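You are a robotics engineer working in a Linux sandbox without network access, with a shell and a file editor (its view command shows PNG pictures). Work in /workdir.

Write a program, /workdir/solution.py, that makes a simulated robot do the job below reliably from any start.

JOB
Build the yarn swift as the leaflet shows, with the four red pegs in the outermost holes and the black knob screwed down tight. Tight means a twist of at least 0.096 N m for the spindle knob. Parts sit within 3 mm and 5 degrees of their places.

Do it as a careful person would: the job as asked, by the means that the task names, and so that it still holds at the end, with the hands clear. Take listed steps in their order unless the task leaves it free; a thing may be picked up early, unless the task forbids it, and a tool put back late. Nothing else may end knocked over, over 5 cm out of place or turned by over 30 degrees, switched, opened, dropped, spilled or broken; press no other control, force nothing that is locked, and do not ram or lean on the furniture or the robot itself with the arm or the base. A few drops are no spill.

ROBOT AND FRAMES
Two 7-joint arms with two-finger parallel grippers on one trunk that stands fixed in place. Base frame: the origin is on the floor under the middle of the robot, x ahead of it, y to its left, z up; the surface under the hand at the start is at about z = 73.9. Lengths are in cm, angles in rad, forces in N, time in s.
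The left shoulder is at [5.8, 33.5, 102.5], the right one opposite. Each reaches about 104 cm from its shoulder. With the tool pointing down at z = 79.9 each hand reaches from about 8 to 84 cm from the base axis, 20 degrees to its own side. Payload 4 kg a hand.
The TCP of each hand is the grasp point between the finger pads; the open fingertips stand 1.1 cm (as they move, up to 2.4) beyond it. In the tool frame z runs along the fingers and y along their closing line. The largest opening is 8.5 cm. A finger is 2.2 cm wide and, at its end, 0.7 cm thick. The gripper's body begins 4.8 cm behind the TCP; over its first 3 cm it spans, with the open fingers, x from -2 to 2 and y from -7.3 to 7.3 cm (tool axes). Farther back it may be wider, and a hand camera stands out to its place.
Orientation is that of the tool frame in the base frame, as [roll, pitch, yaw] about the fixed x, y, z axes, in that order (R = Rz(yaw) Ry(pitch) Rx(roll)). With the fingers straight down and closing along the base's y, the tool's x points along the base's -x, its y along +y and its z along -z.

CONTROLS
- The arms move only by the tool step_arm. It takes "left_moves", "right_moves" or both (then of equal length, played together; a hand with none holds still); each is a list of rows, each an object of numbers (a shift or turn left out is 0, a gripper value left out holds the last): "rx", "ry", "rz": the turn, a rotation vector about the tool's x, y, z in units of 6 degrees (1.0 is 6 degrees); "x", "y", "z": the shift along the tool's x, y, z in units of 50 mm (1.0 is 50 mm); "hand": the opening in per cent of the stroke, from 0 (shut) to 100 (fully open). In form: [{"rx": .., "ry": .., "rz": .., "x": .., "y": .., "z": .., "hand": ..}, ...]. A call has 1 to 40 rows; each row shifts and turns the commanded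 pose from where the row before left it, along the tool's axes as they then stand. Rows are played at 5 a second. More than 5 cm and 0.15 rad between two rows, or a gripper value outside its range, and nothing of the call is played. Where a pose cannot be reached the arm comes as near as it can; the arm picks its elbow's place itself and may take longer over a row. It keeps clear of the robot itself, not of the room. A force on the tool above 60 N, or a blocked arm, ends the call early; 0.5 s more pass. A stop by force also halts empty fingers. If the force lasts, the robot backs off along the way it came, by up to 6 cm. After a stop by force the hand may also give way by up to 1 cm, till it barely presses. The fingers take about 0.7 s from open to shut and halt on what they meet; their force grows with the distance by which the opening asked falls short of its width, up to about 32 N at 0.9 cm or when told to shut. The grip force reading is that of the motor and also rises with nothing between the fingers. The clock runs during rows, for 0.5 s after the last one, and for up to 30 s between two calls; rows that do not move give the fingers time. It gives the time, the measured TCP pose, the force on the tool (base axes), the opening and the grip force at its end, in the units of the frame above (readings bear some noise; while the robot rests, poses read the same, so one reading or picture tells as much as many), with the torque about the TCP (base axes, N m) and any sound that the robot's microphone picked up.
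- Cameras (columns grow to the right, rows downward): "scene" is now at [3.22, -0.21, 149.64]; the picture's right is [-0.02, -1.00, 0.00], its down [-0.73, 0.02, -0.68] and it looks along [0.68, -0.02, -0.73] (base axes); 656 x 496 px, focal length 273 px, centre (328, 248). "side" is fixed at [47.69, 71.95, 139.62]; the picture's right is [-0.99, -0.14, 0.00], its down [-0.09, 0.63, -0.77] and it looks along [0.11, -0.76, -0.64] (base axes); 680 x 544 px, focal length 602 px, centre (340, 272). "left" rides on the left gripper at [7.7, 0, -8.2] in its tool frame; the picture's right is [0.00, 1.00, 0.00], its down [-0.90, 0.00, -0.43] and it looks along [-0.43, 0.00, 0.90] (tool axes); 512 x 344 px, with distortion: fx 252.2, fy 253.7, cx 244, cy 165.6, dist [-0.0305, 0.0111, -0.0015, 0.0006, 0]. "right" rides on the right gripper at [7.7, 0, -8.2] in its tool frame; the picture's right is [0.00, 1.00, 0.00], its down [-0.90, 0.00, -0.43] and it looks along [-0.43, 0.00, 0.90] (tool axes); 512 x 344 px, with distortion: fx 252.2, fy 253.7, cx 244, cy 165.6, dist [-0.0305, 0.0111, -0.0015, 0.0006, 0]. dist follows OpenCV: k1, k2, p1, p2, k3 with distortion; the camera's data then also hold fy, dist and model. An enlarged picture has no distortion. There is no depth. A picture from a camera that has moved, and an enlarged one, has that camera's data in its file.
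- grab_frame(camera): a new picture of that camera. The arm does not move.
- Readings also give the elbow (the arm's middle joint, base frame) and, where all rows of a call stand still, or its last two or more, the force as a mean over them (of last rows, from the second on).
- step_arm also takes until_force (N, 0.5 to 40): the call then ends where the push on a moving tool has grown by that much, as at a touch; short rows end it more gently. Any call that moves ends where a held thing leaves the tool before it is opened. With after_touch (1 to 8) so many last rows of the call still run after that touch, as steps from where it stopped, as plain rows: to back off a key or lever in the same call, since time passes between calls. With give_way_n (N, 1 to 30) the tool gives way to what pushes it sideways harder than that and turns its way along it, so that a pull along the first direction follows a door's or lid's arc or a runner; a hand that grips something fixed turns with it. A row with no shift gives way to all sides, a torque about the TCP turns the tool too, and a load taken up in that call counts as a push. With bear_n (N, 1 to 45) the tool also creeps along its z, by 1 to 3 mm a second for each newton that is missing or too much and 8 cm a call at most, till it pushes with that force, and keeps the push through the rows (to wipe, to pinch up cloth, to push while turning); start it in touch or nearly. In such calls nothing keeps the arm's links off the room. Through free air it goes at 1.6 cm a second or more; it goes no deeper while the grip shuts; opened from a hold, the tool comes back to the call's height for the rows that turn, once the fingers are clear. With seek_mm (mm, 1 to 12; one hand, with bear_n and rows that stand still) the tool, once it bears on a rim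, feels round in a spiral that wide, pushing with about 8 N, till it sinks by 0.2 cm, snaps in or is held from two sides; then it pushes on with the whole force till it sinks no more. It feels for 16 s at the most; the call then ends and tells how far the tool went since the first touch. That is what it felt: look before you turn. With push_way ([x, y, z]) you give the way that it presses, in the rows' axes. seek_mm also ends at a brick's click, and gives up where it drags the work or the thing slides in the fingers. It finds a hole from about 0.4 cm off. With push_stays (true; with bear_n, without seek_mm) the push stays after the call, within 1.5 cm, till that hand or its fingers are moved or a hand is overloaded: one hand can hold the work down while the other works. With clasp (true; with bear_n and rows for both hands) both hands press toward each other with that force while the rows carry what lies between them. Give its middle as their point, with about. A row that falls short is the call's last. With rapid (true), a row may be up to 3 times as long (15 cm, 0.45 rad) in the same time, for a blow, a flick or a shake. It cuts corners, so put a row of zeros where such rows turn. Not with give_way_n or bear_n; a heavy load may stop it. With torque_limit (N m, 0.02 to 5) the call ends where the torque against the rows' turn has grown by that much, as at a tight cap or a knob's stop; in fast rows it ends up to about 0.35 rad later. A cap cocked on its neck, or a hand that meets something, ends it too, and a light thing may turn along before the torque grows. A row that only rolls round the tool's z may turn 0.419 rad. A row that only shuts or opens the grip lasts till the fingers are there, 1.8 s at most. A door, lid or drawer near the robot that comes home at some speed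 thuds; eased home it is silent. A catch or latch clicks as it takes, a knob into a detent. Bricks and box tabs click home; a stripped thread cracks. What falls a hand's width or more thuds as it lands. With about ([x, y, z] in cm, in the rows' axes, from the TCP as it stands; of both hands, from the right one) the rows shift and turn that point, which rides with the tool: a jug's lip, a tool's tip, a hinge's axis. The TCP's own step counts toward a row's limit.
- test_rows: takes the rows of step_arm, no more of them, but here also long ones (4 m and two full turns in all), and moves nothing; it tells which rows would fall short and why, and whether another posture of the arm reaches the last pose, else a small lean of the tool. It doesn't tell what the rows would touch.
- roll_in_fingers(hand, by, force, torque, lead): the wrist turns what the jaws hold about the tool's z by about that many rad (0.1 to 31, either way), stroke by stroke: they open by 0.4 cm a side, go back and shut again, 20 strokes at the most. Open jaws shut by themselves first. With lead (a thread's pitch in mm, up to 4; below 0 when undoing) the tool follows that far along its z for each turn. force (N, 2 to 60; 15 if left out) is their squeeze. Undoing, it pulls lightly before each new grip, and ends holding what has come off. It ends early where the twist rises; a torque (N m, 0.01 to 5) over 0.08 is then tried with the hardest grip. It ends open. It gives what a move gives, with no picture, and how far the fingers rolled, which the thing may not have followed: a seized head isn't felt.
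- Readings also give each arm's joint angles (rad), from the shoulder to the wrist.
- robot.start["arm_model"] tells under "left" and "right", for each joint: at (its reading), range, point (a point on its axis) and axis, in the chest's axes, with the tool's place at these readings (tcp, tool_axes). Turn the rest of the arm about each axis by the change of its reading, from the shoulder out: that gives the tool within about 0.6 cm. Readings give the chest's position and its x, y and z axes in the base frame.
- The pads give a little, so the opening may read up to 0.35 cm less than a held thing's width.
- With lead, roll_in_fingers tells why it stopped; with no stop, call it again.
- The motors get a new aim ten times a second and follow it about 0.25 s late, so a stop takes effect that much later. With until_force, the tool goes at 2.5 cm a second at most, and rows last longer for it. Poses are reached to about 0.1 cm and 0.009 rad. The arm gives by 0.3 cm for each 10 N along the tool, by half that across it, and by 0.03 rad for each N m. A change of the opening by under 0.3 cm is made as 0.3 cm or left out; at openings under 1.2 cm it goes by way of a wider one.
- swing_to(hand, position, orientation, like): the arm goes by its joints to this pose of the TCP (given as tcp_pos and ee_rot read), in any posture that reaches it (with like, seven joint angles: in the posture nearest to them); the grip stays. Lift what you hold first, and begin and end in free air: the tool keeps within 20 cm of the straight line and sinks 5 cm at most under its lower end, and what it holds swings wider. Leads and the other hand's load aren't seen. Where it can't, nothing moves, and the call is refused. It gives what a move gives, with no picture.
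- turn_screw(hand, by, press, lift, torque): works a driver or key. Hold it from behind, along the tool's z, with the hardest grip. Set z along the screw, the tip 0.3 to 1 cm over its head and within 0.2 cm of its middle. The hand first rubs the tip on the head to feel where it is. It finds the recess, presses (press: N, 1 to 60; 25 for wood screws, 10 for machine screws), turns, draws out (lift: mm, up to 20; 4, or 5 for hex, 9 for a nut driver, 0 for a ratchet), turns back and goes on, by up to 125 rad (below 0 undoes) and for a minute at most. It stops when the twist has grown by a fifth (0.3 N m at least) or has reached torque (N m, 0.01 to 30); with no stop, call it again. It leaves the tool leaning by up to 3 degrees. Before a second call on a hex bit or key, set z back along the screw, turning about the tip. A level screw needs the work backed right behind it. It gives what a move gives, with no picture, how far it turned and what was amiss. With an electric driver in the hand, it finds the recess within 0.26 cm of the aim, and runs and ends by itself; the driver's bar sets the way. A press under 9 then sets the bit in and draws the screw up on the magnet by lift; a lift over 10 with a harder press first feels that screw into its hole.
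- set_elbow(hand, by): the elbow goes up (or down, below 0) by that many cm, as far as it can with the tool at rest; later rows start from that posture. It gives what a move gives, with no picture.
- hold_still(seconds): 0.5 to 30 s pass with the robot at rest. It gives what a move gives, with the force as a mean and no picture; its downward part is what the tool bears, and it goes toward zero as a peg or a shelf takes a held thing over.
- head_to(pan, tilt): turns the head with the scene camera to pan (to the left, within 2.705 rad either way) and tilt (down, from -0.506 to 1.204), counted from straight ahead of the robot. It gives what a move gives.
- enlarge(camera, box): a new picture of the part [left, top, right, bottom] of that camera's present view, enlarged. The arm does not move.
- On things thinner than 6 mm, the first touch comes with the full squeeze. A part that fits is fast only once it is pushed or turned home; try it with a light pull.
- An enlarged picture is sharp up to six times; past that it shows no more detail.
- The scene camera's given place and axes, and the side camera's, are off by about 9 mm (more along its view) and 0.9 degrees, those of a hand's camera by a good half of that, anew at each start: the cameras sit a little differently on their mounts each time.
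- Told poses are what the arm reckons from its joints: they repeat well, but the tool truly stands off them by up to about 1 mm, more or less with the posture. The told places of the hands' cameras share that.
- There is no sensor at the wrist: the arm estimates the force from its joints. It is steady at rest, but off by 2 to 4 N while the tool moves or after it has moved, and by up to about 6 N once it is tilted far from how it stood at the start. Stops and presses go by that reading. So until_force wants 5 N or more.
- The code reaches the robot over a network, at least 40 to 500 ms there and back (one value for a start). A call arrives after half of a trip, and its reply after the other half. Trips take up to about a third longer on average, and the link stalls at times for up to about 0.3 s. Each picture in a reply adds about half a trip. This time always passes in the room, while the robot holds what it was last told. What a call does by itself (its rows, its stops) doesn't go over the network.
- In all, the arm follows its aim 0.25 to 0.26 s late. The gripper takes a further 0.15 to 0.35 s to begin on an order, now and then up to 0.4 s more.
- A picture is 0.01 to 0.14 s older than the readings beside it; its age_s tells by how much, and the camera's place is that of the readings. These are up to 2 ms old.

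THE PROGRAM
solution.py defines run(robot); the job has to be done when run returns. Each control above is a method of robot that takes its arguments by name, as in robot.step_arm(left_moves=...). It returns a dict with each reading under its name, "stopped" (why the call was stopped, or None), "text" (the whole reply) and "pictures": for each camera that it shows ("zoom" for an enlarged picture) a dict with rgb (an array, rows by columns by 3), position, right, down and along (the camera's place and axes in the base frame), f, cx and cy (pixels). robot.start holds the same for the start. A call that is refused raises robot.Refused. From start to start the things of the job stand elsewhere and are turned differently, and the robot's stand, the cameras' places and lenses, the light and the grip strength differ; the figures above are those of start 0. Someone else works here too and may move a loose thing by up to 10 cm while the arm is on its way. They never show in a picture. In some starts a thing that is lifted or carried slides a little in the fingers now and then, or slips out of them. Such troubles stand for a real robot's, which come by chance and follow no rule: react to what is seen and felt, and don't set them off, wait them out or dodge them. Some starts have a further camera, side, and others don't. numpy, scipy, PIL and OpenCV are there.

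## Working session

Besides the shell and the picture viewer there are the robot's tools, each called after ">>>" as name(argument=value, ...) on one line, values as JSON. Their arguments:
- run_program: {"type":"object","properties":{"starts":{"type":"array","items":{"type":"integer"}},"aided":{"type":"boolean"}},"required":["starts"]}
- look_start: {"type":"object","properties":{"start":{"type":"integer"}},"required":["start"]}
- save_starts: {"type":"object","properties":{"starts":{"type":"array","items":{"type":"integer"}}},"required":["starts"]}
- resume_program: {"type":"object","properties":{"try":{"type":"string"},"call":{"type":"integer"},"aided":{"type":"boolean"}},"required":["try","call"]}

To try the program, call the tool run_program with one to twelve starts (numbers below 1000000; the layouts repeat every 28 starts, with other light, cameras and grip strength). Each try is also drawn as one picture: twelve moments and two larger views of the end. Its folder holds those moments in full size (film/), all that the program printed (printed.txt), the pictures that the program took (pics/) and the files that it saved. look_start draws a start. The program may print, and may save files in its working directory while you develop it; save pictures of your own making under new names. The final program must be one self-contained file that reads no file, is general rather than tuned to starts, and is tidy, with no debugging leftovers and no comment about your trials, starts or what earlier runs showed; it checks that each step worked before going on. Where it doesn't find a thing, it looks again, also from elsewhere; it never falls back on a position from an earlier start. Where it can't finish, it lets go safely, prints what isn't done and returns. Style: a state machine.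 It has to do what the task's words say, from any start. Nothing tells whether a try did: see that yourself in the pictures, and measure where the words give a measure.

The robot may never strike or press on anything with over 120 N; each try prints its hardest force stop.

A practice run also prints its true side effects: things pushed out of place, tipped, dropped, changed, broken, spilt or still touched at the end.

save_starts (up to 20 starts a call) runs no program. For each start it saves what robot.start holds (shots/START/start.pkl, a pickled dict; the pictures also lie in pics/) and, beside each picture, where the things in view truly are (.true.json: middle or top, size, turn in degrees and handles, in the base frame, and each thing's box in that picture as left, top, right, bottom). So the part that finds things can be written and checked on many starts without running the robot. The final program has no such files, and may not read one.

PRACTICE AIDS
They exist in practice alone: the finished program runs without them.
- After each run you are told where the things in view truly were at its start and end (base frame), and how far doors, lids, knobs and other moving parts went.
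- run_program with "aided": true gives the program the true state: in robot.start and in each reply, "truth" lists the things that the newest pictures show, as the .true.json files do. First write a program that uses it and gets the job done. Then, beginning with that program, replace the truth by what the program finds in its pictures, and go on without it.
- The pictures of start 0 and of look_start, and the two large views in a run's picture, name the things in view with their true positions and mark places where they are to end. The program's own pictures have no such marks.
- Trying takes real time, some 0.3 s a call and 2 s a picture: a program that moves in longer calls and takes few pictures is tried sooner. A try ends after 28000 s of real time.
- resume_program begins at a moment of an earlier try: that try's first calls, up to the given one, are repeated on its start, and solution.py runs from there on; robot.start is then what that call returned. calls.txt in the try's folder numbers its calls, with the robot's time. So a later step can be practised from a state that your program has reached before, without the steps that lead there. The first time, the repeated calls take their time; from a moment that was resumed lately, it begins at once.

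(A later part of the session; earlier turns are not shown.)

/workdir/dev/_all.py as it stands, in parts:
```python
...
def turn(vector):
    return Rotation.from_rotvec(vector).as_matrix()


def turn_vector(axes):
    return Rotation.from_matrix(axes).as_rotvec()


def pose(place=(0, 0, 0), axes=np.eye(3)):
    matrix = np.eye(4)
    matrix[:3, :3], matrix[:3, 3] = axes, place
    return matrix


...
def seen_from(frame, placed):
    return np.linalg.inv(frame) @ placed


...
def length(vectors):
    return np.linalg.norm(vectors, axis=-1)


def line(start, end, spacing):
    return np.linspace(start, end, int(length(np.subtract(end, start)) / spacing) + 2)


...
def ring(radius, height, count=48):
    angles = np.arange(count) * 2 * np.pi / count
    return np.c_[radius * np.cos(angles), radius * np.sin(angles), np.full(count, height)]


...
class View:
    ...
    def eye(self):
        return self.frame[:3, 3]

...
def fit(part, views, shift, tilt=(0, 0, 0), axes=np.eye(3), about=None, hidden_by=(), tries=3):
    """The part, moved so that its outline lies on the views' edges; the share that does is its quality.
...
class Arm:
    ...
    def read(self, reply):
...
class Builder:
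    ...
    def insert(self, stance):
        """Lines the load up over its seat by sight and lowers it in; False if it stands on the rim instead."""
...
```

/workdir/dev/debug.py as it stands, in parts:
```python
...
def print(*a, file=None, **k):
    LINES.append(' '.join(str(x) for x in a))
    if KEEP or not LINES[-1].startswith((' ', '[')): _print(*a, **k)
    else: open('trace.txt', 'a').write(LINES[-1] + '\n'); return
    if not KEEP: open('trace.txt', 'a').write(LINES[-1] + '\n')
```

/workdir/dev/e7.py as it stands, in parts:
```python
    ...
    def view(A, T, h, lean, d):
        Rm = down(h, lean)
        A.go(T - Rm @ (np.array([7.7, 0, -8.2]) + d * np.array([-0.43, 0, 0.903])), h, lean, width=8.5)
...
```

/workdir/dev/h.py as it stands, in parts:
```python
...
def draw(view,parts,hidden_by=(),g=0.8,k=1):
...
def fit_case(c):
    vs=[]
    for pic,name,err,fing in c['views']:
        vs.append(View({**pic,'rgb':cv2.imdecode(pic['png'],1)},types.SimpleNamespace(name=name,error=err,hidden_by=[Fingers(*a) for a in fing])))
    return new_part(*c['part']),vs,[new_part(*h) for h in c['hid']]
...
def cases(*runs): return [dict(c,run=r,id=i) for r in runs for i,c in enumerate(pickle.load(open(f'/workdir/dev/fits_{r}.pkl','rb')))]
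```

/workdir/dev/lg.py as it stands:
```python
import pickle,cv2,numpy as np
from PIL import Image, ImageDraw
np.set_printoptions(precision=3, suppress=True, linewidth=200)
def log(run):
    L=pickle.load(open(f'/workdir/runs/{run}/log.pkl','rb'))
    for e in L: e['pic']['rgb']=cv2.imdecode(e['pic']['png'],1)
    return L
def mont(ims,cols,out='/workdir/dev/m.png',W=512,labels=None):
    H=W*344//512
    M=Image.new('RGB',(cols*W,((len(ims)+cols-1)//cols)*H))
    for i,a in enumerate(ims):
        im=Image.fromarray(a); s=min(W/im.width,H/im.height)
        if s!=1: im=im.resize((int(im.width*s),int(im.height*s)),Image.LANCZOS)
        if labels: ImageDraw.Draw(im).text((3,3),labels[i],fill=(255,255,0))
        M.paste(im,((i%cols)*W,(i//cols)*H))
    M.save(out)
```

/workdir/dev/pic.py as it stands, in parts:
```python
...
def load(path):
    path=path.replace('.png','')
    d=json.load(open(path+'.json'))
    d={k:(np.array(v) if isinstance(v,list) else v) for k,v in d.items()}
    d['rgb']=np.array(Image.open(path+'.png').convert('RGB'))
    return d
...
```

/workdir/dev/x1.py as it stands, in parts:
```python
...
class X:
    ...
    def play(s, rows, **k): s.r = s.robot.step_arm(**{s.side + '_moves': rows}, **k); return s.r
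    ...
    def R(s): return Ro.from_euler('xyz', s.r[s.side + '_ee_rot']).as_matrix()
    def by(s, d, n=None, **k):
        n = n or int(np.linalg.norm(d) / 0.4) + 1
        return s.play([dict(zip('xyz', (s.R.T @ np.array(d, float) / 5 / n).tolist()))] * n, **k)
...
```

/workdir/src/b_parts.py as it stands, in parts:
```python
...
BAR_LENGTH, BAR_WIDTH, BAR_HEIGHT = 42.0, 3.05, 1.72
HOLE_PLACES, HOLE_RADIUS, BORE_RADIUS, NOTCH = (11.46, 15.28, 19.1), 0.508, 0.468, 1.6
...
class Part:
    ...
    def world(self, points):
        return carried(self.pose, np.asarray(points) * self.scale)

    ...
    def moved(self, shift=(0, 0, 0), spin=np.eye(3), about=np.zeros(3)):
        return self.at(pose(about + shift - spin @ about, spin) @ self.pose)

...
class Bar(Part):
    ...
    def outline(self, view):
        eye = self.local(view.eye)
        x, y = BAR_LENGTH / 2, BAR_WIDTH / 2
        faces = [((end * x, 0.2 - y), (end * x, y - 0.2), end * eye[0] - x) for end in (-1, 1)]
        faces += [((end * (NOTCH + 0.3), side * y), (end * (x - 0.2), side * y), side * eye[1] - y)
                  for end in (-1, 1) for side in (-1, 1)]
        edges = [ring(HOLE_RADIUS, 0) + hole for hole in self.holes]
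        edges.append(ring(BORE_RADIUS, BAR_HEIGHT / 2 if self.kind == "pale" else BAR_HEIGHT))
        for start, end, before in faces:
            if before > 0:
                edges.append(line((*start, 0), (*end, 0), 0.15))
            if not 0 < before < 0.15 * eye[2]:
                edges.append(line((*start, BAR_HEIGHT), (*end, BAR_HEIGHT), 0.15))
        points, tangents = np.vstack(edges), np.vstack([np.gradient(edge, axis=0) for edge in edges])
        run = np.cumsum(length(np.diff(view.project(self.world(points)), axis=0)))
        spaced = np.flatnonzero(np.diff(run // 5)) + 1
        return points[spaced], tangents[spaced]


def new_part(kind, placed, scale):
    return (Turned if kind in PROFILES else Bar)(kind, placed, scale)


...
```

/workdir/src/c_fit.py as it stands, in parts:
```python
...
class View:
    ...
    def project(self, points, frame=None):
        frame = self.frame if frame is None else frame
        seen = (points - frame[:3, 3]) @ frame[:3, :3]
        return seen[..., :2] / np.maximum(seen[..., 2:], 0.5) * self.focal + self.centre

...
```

```bash
cd /workdir && cat > /tmp/c.py <<'EOF'
exec(open('/workdir/dev/h.py').read()); np.set_printoptions(precision=2)
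C=cases('016_start3'); D=cases('016_start9'); ims=[]
for c in (C[62],D[70]):
    p,vs,hid=fit_case(c)
    r=fit(p,vs,c['shift'],c['tilt'],c['axes'],c['about'],hid,c['tries'])
    print([t for t in c['truth'] if 'dark' in t['name']], r.middle, p.middle, r.scale)
    ims+= [draw(v,[r],hid,k=2) for v in vs]
mont(ims,2,W=1000)
EOF
python3 /tmp/c.py
```

```text
[{'name': 'dark swift arm', 'centre': [59.8, -2.8, 85.3], 'size': [42.7, 3.1, 1.7], 'yaw': -150.0, 'tilt': 0, 'foot_top_z': [84.3, 86.3]}] [59.61 -2.85 84.83] [59.78 -2.82 85.21] 1.0133211908870932
[{'name': 'dark swift arm', 'centre': [67.9, 25.1, 78.3], 'size': [42.4, 3.1, 1.7], 'yaw': 40.0, 'tilt': 0, 'foot_top_z': [77.5, 79.2]}] [67.74 24.87 77.82] [67.85 24.97 78.2 ] 1.006682225246947
```

View /workdir/dev/m.png

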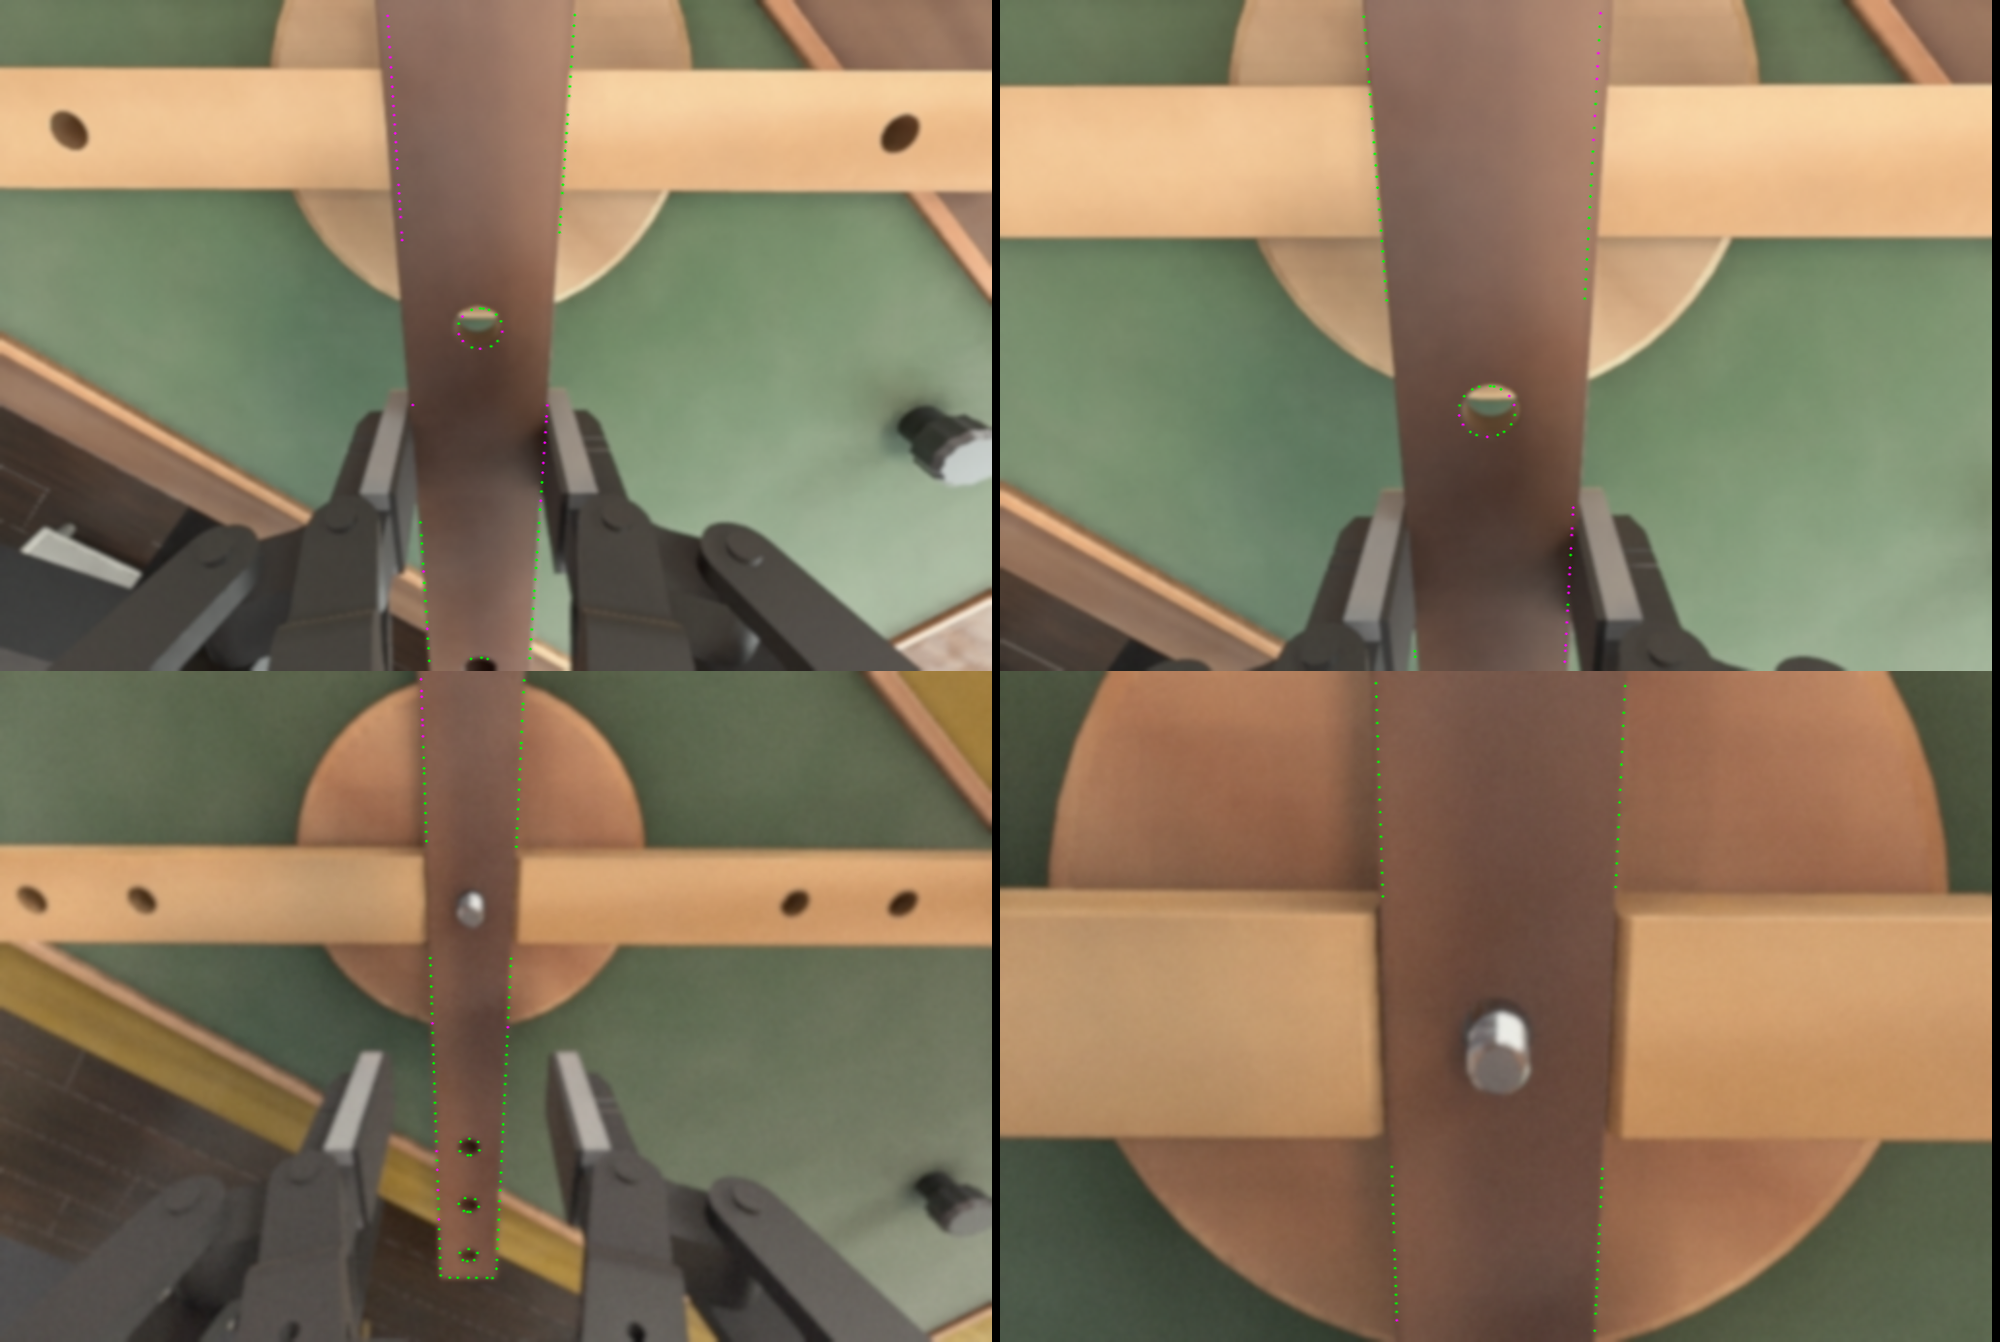

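```bash
cd /workdir && cat > /tmp/c.py <<'EOF'
exec(open('/workdir/dev/h.py').read()); np.set_printoptions(precision=2)
for r in ('016_start3','016_start9'):
  L=pickle.load(open(f'runs/{r}/log.pkl','rb')); M={}
  for i,(n,kw,q) in enumerate(L):
    if 'left_tcp_pos' in q: last=q; j=i
    if n=='enlarge' and kw['camera']!='scene' and (i>70 or r[-1]=='3') and i<140:
        s=kw['camera']; p=q['pictures']['zoom']
        T=pose(last[s+'_tcp_pos'],Rotation.from_euler('xyz',last[s+'_ee_rot']).as_matrix())
        C=pose(p['position'],Rotation.from_matrix(np.c_[p['right'],p['down'],p['along']]).as_matrix())
        p0=L[0][2]['pictures'][s]; T0=pose(L[0][2][s+'_tcp_pos'],Rotation.from_euler('xyz',L[0][2][s+'_ee_rot']).as_matrix())
        m=seen_from(T0,pose(p0['position'],Rotation.from_matrix(np.c_[p0['right'],p0['down'],p0['along']]).as_matrix()))
        T2=C@np.linalg.inv(m)
        print('\n' if i-j==1 else ' | ',i,(T2-T)[:3,3],np.degrees(turn_vector(T2[:3,:3]@T[:3,:3].T)),p.get('age_s'),end='')
print(L[126][2]['text'], {k:v for k,v in L[126][2]['pictures']['zoom'].items() if k!='png'} if L[126][2]['pictures'] else '')
EOF
python3 /tmp/c.py
```

```text
 11 [ 0.01  0.02 -0.02] [0.03 0.   0.12] 0.044
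 14 [ 0.06  0.03 -0.03] [ 0.23 -0.02  0.17] 0.028
 17 [ 0.01  0.14 -0.04] [ 0.07  0.11 -0.03] 0.032
 20 [-0.02  0.05 -0.01] [0.   0.01 0.1 ] 0.036
 23 [0.01 0.03 0.01] [ 0.09  0.05 -0.07] 0.039
 28 [0.02 0.07 0.01] [0.12 0.03 0.02] 0.021
 31 [ 0.03  0.05 -0.02] [0.02 0.03 0.1 ] 0.035
 34 [0.03 0.09 0.01] [0.15 0.05 0.05] 0.023
 37 [ 0.01 -0.04  0.01] [-0.04  0.05  0.06] 0.037
 40 [-0.04  0.01  0.01] [0.01 0.09 0.1 ] 0.015
 57 [-0.05  0.08 -0.  ] [0.08 0.07 0.08] 0.042 |  58 [-0.07  0.06  0.01] [0.08 0.04 0.07] 0.041
 64 [-0.02  0.01 -0.02] [0.08 0.09 0.04] 0.016 |  65 [-0.02 -0.01 -0.02] [0.08 0.09 0.04] 0.039
 68 [-0.03  0.03 -0.04] [0.06 0.08 0.03] 0.015 |  69 [-0.03  0.03 -0.04] [0.06 0.08 0.03] 0.038
 71 [-0.05  0.04 -0.02] [0.05 0.05 0.03] 0.034 |  72 [-0.05  0.04 -0.02] [0.05 0.06 0.03] 0.034
 77 [-0.03  0.   -0.02] [0.09 0.01 0.02] 0.045 |  78 [-0.04 -0.   -0.04] [0.08 0.04 0.03] 0.024
 85 [ 0.04 -0.04 -0.01] [0.07 0.   0.08] 0.018 |  86 [ 0.05 -0.05 -0.01] [0.07 0.01 0.08] 0.017
 93 [ 0.03 -0.01 -0.05] [0.07 0.02 0.04] 0.024 |  94 [ 0.02  0.   -0.06] [0.07 0.02 0.04] 0.043
 98 [ 0.06  0.01 -0.03] [ 0.1   0.06 -0.  ] 0.023 |  99 [ 0.06  0.01 -0.01] [ 0.1   0.05 -0.  ] 0.043
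 101 [ 0.02  0.01 -0.03] [ 0.09 -0.02  0.03] 0.023 |  102 [ 0.02 -0.   -0.03] [ 0.08 -0.02  0.03] 0.023
 104 [ 0.05  0.05 -0.05] [ 0.12 -0.06  0.  ] 0.013 |  105 [ 0.05  0.06 -0.06] [ 0.11 -0.05  0.01] 0.036
 112 [0.07 0.02 0.01] [ 0.01 -0.01  0.02] 0.031 |  113 [0.07 0.01 0.01] [ 0.03 -0.    0.02] 0.044
 119 [-0.04 -0.02 -0.02] [-0.03  0.09 -0.  ] 0.032 |  120 [-0.04 -0.02 -0.03] [-0.03  0.1  -0.  ] 0.045
 126 [-0.08  0.06 -0.  ] [ 0.24  0.21 -0.03] 0.033 |  127 [-0.06 -0.05 -0.03] [ 0.2   0.24 -0.53] 0.046
 73 [ 0.03 -0.01 -0.  ] [-0.02 -0.05 -0.07] 0.029 |  74 [ 0.03 -0.01  0.01] [-0.02 -0.05 -0.06] 0.043
 81 [-0.   -0.04 -0.01] [-0.04 -0.05 -0.01] 0.018 |  82 [-0.01 -0.03  0.  ] [-0.05 -0.05 -0.01] 0.019
 85 [ 0.05 -0.03 -0.03] [-0.04 -0.08 -0.02] 0.025 |  86 [ 0.04 -0.02 -0.03] [-0.05 -0.06 -0.02] 0.039
 97 [0.14 0.05 0.23] [ 0.09 -0.23 -0.01] 0.028 |  98 [0.08 0.01 0.13] [ 0.03 -0.15 -0.01] 0.032
 104 [-0.01 -0.14 -0.03] [-0.01 -0.25 -0.08] 0.025 |  105 [ 0.   -0.07  0.03] [-0.05 -0.32 -0.03] 0.026
 111 [ 0.02 -0.   -0.04] [ 0.02 -0.07  0.01] 0.032 |  112 [ 0.03 -0.01 -0.04] [ 0.01 -0.17 -0.02] 0.033
 115 [-0.01 -0.02 -0.04] [ 0.   -0.06 -0.07] 0.052 |  116 [-0.01 -0.03 -0.03] [ 0.01 -0.06 -0.07] 0.02
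 118 [0.03 0.02 0.01] [ 0.02 -0.07 -0.07] 0.023 |  119 [0.02 0.02 0.01] [ 0.02 -0.06 -0.07] 0.037
 124 [ 0.03  0.01 -0.01] [-0.   -0.15 -0.03] 0.04 |  125 [ 0.03  0.   -0.01] [-0.   -0.15 -0.02] 0.041
 128 [-0.02 -0.02 -0.05] [-0.07 -0.09 -0.07] 0.024 |  129 [-0.   -0.03 -0.02] [-0.08 -0.13 -0.09] 0.048
 135 [-0.03  0.02 -0.02] [-0.07 -0.17 -0.1 ] 0.041 |  136 [-0.01  0.01 -0.05] [-0.08 -0.16 -0.13] 0.032every row is in reach 
```

```bash
cd /workdir
cat dev/x1.py > solution.py; cat >> solution.py <<'EOF'
np.set_printoptions(precision=2, suppress=True, linewidth=250, formatter={'float': lambda v: f'{v*100:3.0f}'})
def run(robot):
    x = X(robot); x.by((0, 0, 10), 4); x.r = robot.hold_still(seconds=2); R = x.R; c = [x.p]
    def mv(d, n=1, still=0, **k):
        x.play([dict(zip('xyz', (R.T @ np.array(d, float) / 5 / n).tolist()))] * n + [{}] * still, **k); c[0] = c[0] + d
        return x.p - c[0]
    def hold(t): x.r = robot.hold_still(seconds=t); return x.p - c[0]
    def out(tag, E): print(tag); print(np.array(E).T)
    out('down .2', [mv((0, 0, -.2)) for _ in range(12)])
    out('hold', [hold(0.5) for _ in range(4)])
    out('up 2.4, holds', [mv((0, 0, 2.4), 3)] + [hold(0.5) for _ in range(4)])
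    out('down .2 + hold', [f() for _ in range(12) for f in (lambda: mv((0, 0, -.2)), lambda: hold(1))])
    out('x .05', [mv((.05, 0, 0)) for _ in range(8)] + [mv((-.05, 0, 0)) for _ in range(8)])
    out('updown 1', [mv((0, 0, s), 2) for _ in range(6) for s in (1, -1)])
    out('y 3', [f() for _ in range(3) for s in (3, -3) for f in (lambda: mv((0, s, 0), 2), lambda: hold(.5), lambda: hold(1))])
    out('zero rows', [mv((0, 0, 0)) for _ in range(5)])
EOF
```

```text
(no output)
```

>>> resume_program(try="016_start0", call=311, aided=true)

```text
start 0: the program ran to its end; ended at 681 s after 98 calls; force stops 0; side effects: none; picture: runs/020_start0/film.png
truly, at the start (base frame, cm): swift foot middle [67.4, -1.4, 78.0], turned -96.0 degrees; bearing collar middle [60.8, -29.8, 75.3], turned -61.0 degrees; pale swift arm middle [50.0, 12.5, 75.4], turned 82.0 degrees; dark swift arm middle [53.6, -18.7, 75.4], turned -96.0 degrees; red swift peg middle [68.8, 33.0, 79.0], turned -96.0 degrees; red swift peg middle [74.5, 32.5, 79.0], turned -96.0 degrees; red swift peg middle [68.2, 27.3, 79.0], turned -96.0 degrees; red swift peg middle [73.9, 26.8, 79.0], turned -96.0 degrees; spindle knob middle [58.3, -34.7, 75.9], turned -104.0 degrees; green project tray middle [61.4, -0.8, 74.9], turned -96.0 degrees
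truly, at the end (base frame, cm): swift foot middle [61.5, 11.6, 78.0], turned -105.0 degrees; pale swift arm middle [61.5, 11.6, 79.2], turned -72.0 degrees; dark swift arm middle [61.5, 11.6, 79.2], turned 19.0 degrees; red swift peg middle [67.4, -6.6, 83.1], turned -102.0 degrees; red swift peg middle [79.5, 17.9, 83.0], turned -86.0 degrees; red swift peg middle [68.2, 27.3, 79.0], turned -96.0 degrees; red swift peg middle [55.6, 29.8, 83.1], turned -98.0 degrees; spindle knob middle [61.5, 11.6, 81.6], turned -178.0 degrees; green project tray middle [61.4, -0.8, 74.9], turned -96.0 degrees; swift leaflet middle [103.2, -11.9, 87.0], turned -103.0 degrees
down .2
[[  0   0   1   3   3   3   1   0   1   0   1   4]
 [  1   1   0   1   1   1   1   3   4   4   4   3]
 [ -7  -9  -3  -9   3  -3  -1  -7  -1  -4  -3   4]]
hold
[[  4   4   4   4]
 [  3   3   3   3]
 [  3   3   3   3]]
up 2.4, holds
[[  0   0   0   0   0]
 [  7   7   7   7   7]
 [  6   2   3   2   2]]
down .2 + hold
[[ -3  -1   1   1   1   1   1   0   0   0   1   2   4   4   5   6   2   2   3   3   5   5   4   4]
 [  0   2   4   4   3   3   6   6   4   3   5   4   2   1   3   2   5   5   4   4   4   3   6   5]
 [ -5  -1  -4  -1  -2   0  -3  -1  -5  -2  -8  -3   5   6   1   5   3   7   0   4   1   4   1   4]]
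x .05
[[ -1   3  10   4   9   2   9   3   8   1   8   3  10   2   9   3]
 [  5   5   6   6   4   5   5   5   5   4   4   5   5   6   6   6]
 [  4   2   6   4   4   1   5   2   3   0   4   1   5   1   2   5]]
updown 1
[[  1   5   6   3   3   2   2   4   4   2   2   1]
 [  0   4   2   5   6   6  -6   4   5   1   7   5]
 [  1  -3   6   2  10  -1   6   3   8  -4   2   4]]
y 3
[[  0   3   3   4   5   5   0   3   3   4   1   1  -3  -1  -1   0   0   0]
 [ -2   3   3   1   2   2  -1   1   1   6  -1  -1  -5  -4  -4   2   4   4]
 [  9   2   3   1   6   5   2  -1   0  -4   2   1   9   4   5   0   2   1]]
zero rows
[[  0   0   0   0   0]
 [  4   4   4   4   4]
 [  1   1   1   1   1]]
```

```bash
cd /workdir && cat runs/020_start0/printed.txt
```

```text
down .2
[[  0   0   1   3   3   3   1   0   1   0   1   4]
 [  1   1   0   1   1   1   1   3   4   4   4   3]
 [ -7  -9  -3  -9   3  -3  -1  -7  -1  -4  -3   4]]
hold
[[  4   4   4   4]
 [  3   3   3   3]
 [  3   3   3   3]]
up 2.4, holds
[[  0   0   0   0   0]
 [  7   7   7   7   7]
 [  6   2   3   2   2]]
down .2 + hold
[[ -3  -1   1   1   1   1   1   0   0   0   1   2   4   4   5   6   2   2   3   3   5   5   4   4]
 [  0   2   4   4   3   3   6   6   4   3   5   4   2   1   3   2   5   5   4   4   4   3   6   5]
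 [ -5  -1  -4  -1  -2   0  -3  -1  -5  -2  -8  -3   5   6   1   5   3   7   0   4   1   4   1   4]]
x .05
[[ -1   3  10   4   9   2   9   3   8   1   8   3  10   2   9   3]
 [  5   5   6   6   4   5   5   5   5   4   4   5   5   6   6   6]
 [  4   2   6   4   4   1   5   2   3   0   4   1   5   1   2   5]]
updown 1
[[  1   5   6   3   3   2   2   4   4   2   2   1]
 [  0   4   2   5   6   6  -6   4   5   1   7   5]
 [  1  -3   6   2  10  -1   6   3   8  -4   2   4]]
y 3
[[  0   3   3   4   5   5   0   3   3   4   1   1  -3  -1  -1   0   0   0]
 [ -2   3   3   1   2   2  -1   1   1   6  -1  -1  -5  -4  -4   2   4   4]
 [  9   2   3   1   6   5   2  -1   0  -4   2   1   9   4   5   0   2   1]]
zero rows
[[  0   0   0   0   0]
 [  4   4   4   4   4]
 [  1   1   1   1   1]]
```

```bash
cd /workdir
sed -n '/TIGHTEN/,$p' /tmp/t14.txt 2>/dev/null | head -5; grep -v "identify\|fit_whole\|calibrate_arm" runs/016_start14/trace.txt | cut -c1-140 | sed -n '/TIGHTEN/,$p' | head -60; grep identify runs/016_start0/trace.txt | cut -c1-140 | head -12
```

```text
[170] t=200.3 TIGHTEN knob right
   [176] #74 measure_base l foot q0.99 moved [-0.05  0.07  0.06] err [-0.03  0.    0.25] tilt 0.0/0
   [176] #75 knob_height l knob q0.85 moved [-0.03  0.04  0.04] err [-0.06  0.05  0.15] tilt 0.0/0
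   => knob height 6.35
   [178] roll_in_fingers t=280.4 None ['fingers rolled: 15.533'] [64.42, 6.29, 84.96] [1.1, -1.3, 0.6] 4.55
[170] t=200.3 TIGHTEN knob right
   [176] #74 measure_base l foot q0.99 moved [-0.05  0.07  0.06] err [-0.03  0.    0.25] tilt 0.0/0
   [176] #75 knob_height l knob q0.85 moved [-0.03  0.04  0.04] err [-0.06  0.05  0.15] tilt 0.0/0
   => knob height 6.35
   [178] roll_in_fingers t=280.4 None ['fingers rolled: 15.533'] [64.42, 6.29, 84.96] [1.1, -1.3, 0.6] 4.55
   [179] roll_in_fingers t=341.8 None ['fingers rolled: 12.566'] [64.45, 6.27, 84.76] [1.1, -1.2, 1.8] 4.55
   [180] roll_in_fingers t=406.4 the twist at the wrist rose to the torque asked for ['fingers rolled: 9.617'] [64.41, 6.28, 84.65] [0.8, -2
   [185] #76 measure_base l foot q0.96 moved [0.01 0.02 0.03] err [-0.02  0.02  0.28] tilt 0.0/0
   [185] #77 knob_height l knob q0.85 moved [-0.03  0.03 -0.71] err [-0.05  0.05  0.16] tilt 0.0/0
   => knob height 5.64
[185] t=409.2 CHOOSE knob left
[185] t=409.2 FETCH peg 1 left
   grasp left [60.54 40.99 79.58] h-28 l-28
   [191] #78 sight l peg q0.92 moved [-0.52 -0.14  0.28] err [-0.11  0.08 -0.  ] tilt 0.0/0
   grasp left [60.02 40.85 79.86] h-28 l-28
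   [197] #79 sight l peg q0.91 moved [0.01 0.04 0.03] err [-0.1   0.13  0.03] tilt 0.0/0
[199] t=426.9 PLACE peg 1 left
   placing [76.32 -8.54 84.19] h11 l-28
   [205] #80 measure l peg q0.87 moved [-0.05  0.05  0.1 ] err [-0.03  0.03  0.08] tilt 0.6/1
   [205] #81 measure_base l pale q1.00 moved [-0.11 -0.09 -0.  ] err [-0.15 -0.04  0.19] tilt 0.4/0 dyaw 0.5
   => load-mouth [-2.09  2.06  1.3 ] w 1.68
   [209] #82 measure l peg q0.88 moved [-0.01  0.03  0.04] err [-0.11  0.11  0.13] tilt 0.2/0
   [209] #83 measure_base l pale q0.00 moved [0. 0. 0.] err [-0.15 -0.04  0.19] tilt 0.4/0 dyaw 0.5
   [209] #84 measure_base l pale q0.00 moved [0. 0. 0.] err [-0.15 -0.04  0.19] tilt 0.4/0 dyaw 0.5
place: the pale is not seen clearly
[209] t=437.2 RECOVER peg 1 left
[210] t=439.8 PLACE peg 1 left spot [ 68.55 -11.41  75.12] axis [0. 0. 1.]
   placing [ 68.43 -11.41  79.74] h16 l-28
[216] t=445.8 VERIFY peg 1 left spot [ 68.55 -11.41  75.12] axis [0. 0. 1.]
   [219] #85 sight l peg q0.86 moved [-0.01 -0.04  0.07] err [-0.05  0.03  0.27] tilt 0.3/1
[219] t=447.2 CHOOSE peg 1 left spot [ 68.55 -11.41  75.12] axis [0. 0. 1.]
[219] t=447.2 FETCH peg 3 left
   grasp left [ 68.31 -11.32  79.95] h16 l-22
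   [225] #86 sight l peg q0.88 moved [0.01 0.03 0.03] err [-0.05  0.06  0.3 ] tilt 0.3/1
[227] t=458.7 PLACE peg 3 left
   placing [80.07 17.37 84.08] h-8 l-22
   [233] #87 measure l peg q0.86 moved [ 0.08  0.04 -0.16] err [-0.09  0.05  0.1 ] tilt 0.7/1
   [233] #88 measure_base l dark q0.93 moved [ 0.06  0.03 -0.06] err [0.01 0.07 0.09] tilt 0.3/0 dyaw -0.2
   => load-mouth [-3.23  1.3   1.11] w 1.65
   [237] #89 measure l peg q0.92 moved [-0.05 -0.02  0.02] err [-0.06  0.11  0.14] tilt 0.3/0
   [237] #90 measure_base l dark q0.93 moved [ 0.04 -0.04 -0.01] err [0.05 0.03 0.08] tilt 0.2/0 dyaw -0.1
   => load-mouth [-0.08 -0.02  0.46] w 1.65
   [240] #91 measure l peg q0.91 moved [0.03 0.01 0.03] err [-0.07  0.06  0.15] tilt 0.7/1
   [240] #92 measure_base l dark q0.00 moved [0. 0. 0.] err [0.05 0.03 0.08] tilt 0.2/2 dyaw -0.1
   [240] #93 measure_base l dark q0.00 moved [0. 0. 0.] err [0.05 0.03 0.08] tilt 0.2/2 dyaw -0.1
place: the dark is not seen clearly
[240] t=469.6 RECOVER peg 3 left
[241] t=472.2 PLACE peg 3 left spot [66.85 18.54 75.12] axis [0. 0. 1.]
   placing [66.66 18.58 80.01] h-6 l-22
[247] t=478.9 VERIFY peg 3 left spot [66.85 18.54 75.12] axis [0. 0. 1.]
   [250] #94 sight l peg q0.83 moved [-0.02 -0.04 -0.03] err [-0.05 -0.    0.22] tilt 0.2/0
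[250] t=480.1 CHOOSE peg 3 left spot [66.85 18.54 75.12] axis [0. 0. 1.]
[250] t=480.1 FETCH peg 1 left
   grasp left [66.68 18.56 79.88] h-6 l-28
   [255] #95 sight l peg q0.74 moved [-0.02  0.01  0.02] err [-0.07  0.    0.23] tilt 0.2/0
[257] t=490.4 PLACE peg 1 left
   placing [75.08 -9.48 84.21] h12 l-28
   [263] #96 measure l peg q0.90 moved [-0.   -0.01 -0.1 ] err [-0.09  0.    0.09] tilt 0.4/1
   [263] #97 measure_base l pale q0.99 moved [ 0.03  0.03 -0.  ] err [-0.12 -0.    0.19] tilt 0.4/0 dyaw 0.3
   => load-mouth [-3.18  1.19  1.1 ] w 1.65
   [47] #26 identify s foot q0.99 moved [-0.03 -0.09  0.13] err [-0.03 -0.04  0.15] tilt 0.0/0
   [48] #27 identify s collar q0.83 moved [-0.62  0.02 -0.19] err [ 0.21 -0.16 -0.22] tilt 0.0/0
   [49] #28 identify s knob q0.90 moved [-0.78  0.32 -0.28] err [ 0.24 -0.28 -0.22] tilt 0.0/0
   [50] #29 identify s peg q0.80 moved [ 0.21  0.03 -0.19] err [ 0.29  0.25 -0.28] tilt 0.0/0
   [51] #30 identify s peg q0.83 moved [ 0.07 -0.17 -0.35] err [ 0.44  0.27 -0.45] tilt 0.0/0
   [52] #31 identify s peg q0.76 moved [ 0.26 -0.03 -0.16] err [ 0.35  0.12 -0.26] tilt 0.0/0
   [53] #32 identify s peg q0.78 moved [-0.14 -0.11 -0.28] err [ 0.44  0.21 -0.37] tilt 0.0/0
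   [335] #128 identify l peg q0.83 moved [-0.19 -0.81  0.03] err [-23.4  -28.79  -4.18] tilt 89.7/0
   [335] #130 identify l peg q0.65 moved [-0.14 -0.04  0.03] err [-22.33 -28.3   -3.12] tilt 89.2/0
```

```bash
cd /workdir
python3 - <<'EOF'
p='/workdir/src/b_parts.py'; s=open(p).read()
a=s.index("        edges = [ring(HOLE_RADIUS, 0) + hole"); b=s.index("def new_part")
s=s[:a]+'''        edges = [ring(HOLE_RADIUS, 0) + hole for hole in self.holes]
        edges.append(ring(BORE_RADIUS, BAR_HEIGHT / 2 if self.kind == "pale" else BAR_HEIGHT))
        on_rings = sum(map(len, edges))
        for start, end, before in faces:
            if before > 0:
                edges.append(line((*start, 0), (*end, 0), 0.2))
            if not 0 < before < 0.15 * eye[2]:
                edges.append(line((*start, BAR_HEIGHT), (*end, BAR_HEIGHT), 0.2))
        points, tangents = np.vstack(edges), np.vstack([np.gradient(edge, axis=0) for edge in edges])
        pixels_apart = np.where(np.arange(1, len(points)) < on_rings, 2.5, 10)
        run = np.cumsum(length(np.diff(view.project(self.world(points)), axis=0)) / pixels_apart)
        spaced = np.flatnonzero(np.diff(run // 1)) + 1
        return points[spaced], tangents[spaced]


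'''+s[b:]
open(p,'w').write(s)
EOF
cat > /tmp/b.py <<'EOF'
exec(open('/workdir/dev/h.py').read()); np.set_printoptions(precision=2)
rng=np.random.default_rng(0); bad=n=0
for c in cases('016_start3','016_start9'):
    if c['who']=='identify' or c['part'][0] not in('pale','dark') or (c['who']=='fit_whole_bar' and c['shift'][0]==0.4): continue
    p,vs,hid=fit_case(c); ref=new_part(*c['res']); qs=[]; ds=[]
    for k in range(6):
        ab=ref.middle if c['about'] is None else c['about']
        q=p if k==0 else ref.moved(c['axes']@(rng.normal(size=3)*c['shift'])*.8,turn(c['axes']@(rng.normal(size=3)*c['tilt'])*.8),ab)
        r=fit(q,vs,c['shift'],c['tilt'],c['axes'],c['about'],hid,c['tries']); qs.append(r.quality); ds.append(length(r.middle-ref.middle))
    b=(np.array(qs)<max(qs)-0.06).sum(); bad+=b; n+=6
    if b or max(qs)<0.9: print(c['run'][-2:],c['id'],c['who'][:12],vs[0].camera.name[0],p.kind,np.array(qs),np.array(ds))
print(bad,n)
EOF
python3 /tmp/b.py
```

```text
t3 18 calibrate_ar r dark [0.9  0.87 0.88 0.88 0.89 0.9 ] [0.01 0.31 0.03 0.03 0.   0.04]
t3 19 calibrate_ar r dark [0.82 0.83 0.79 0.8  0.81 0.8 ] [1.28 1.24 1.05 0.99 1.31 1.  ]
t3 62 measure r dark [0.67 0.64 0.68 0.61 0.66 0.67] [0.02 0.01 0.02 0.13 0.02 0.01]
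t3 63 measure r dark [0.65 0.65 0.63 0.54 0.66 0.65] [0.05 0.05 0.54 0.1  0.33 0.05]
t9 9 calibrate_ar l pale [0.8  0.79 0.79 0.81 0.82 0.8 ] [0.4  0.24 0.24 0.23 0.48 0.25]
t9 12 calibrate_ar l pale [0.91 0.91 0.9  0.92 0.8  0.93] [0.03 0.05 0.03 0.03 0.07 0.03]
t9 17 calibrate_ar r dark [0.81 0.95 0.88 0.84 0.97 0.8 ] [0.21 0.31 0.47 0.34 0.4  0.35]
t9 19 calibrate_ar r dark [0.83 0.98 0.83 0.97 0.97 0.98] [0.18 0.07 0.38 0.04 0.08 0.06]
t9 20 calibrate_ar r dark [0.83 0.83 0.84 0.83 0.83 0.83] [1.37 0.87 0.96 0.9  1.37 1.19]
t9 59 measure l dark [0.83 0.79 0.81 0.82 0.83 0.82] [0.06 0.04 0.05 0.03 0.05 0.06]
t9 62 measure l dark [0.82 0.81 0.83 0.83 0.81 0.82] [0.1  0.08 0.11 0.12 0.11 0.08]
t9 65 measure l dark [0.84 0.84 0.81 0.84 0.85 0.83] [0.06 0.06 0.06 0.06 0.1  0.09]
t9 67 measure_base l pale [0.88 0.88 0.88 0.88 0.88 0.88] [0.03 0.02 0.03 0.03 0.02 0.02]
9 312
```

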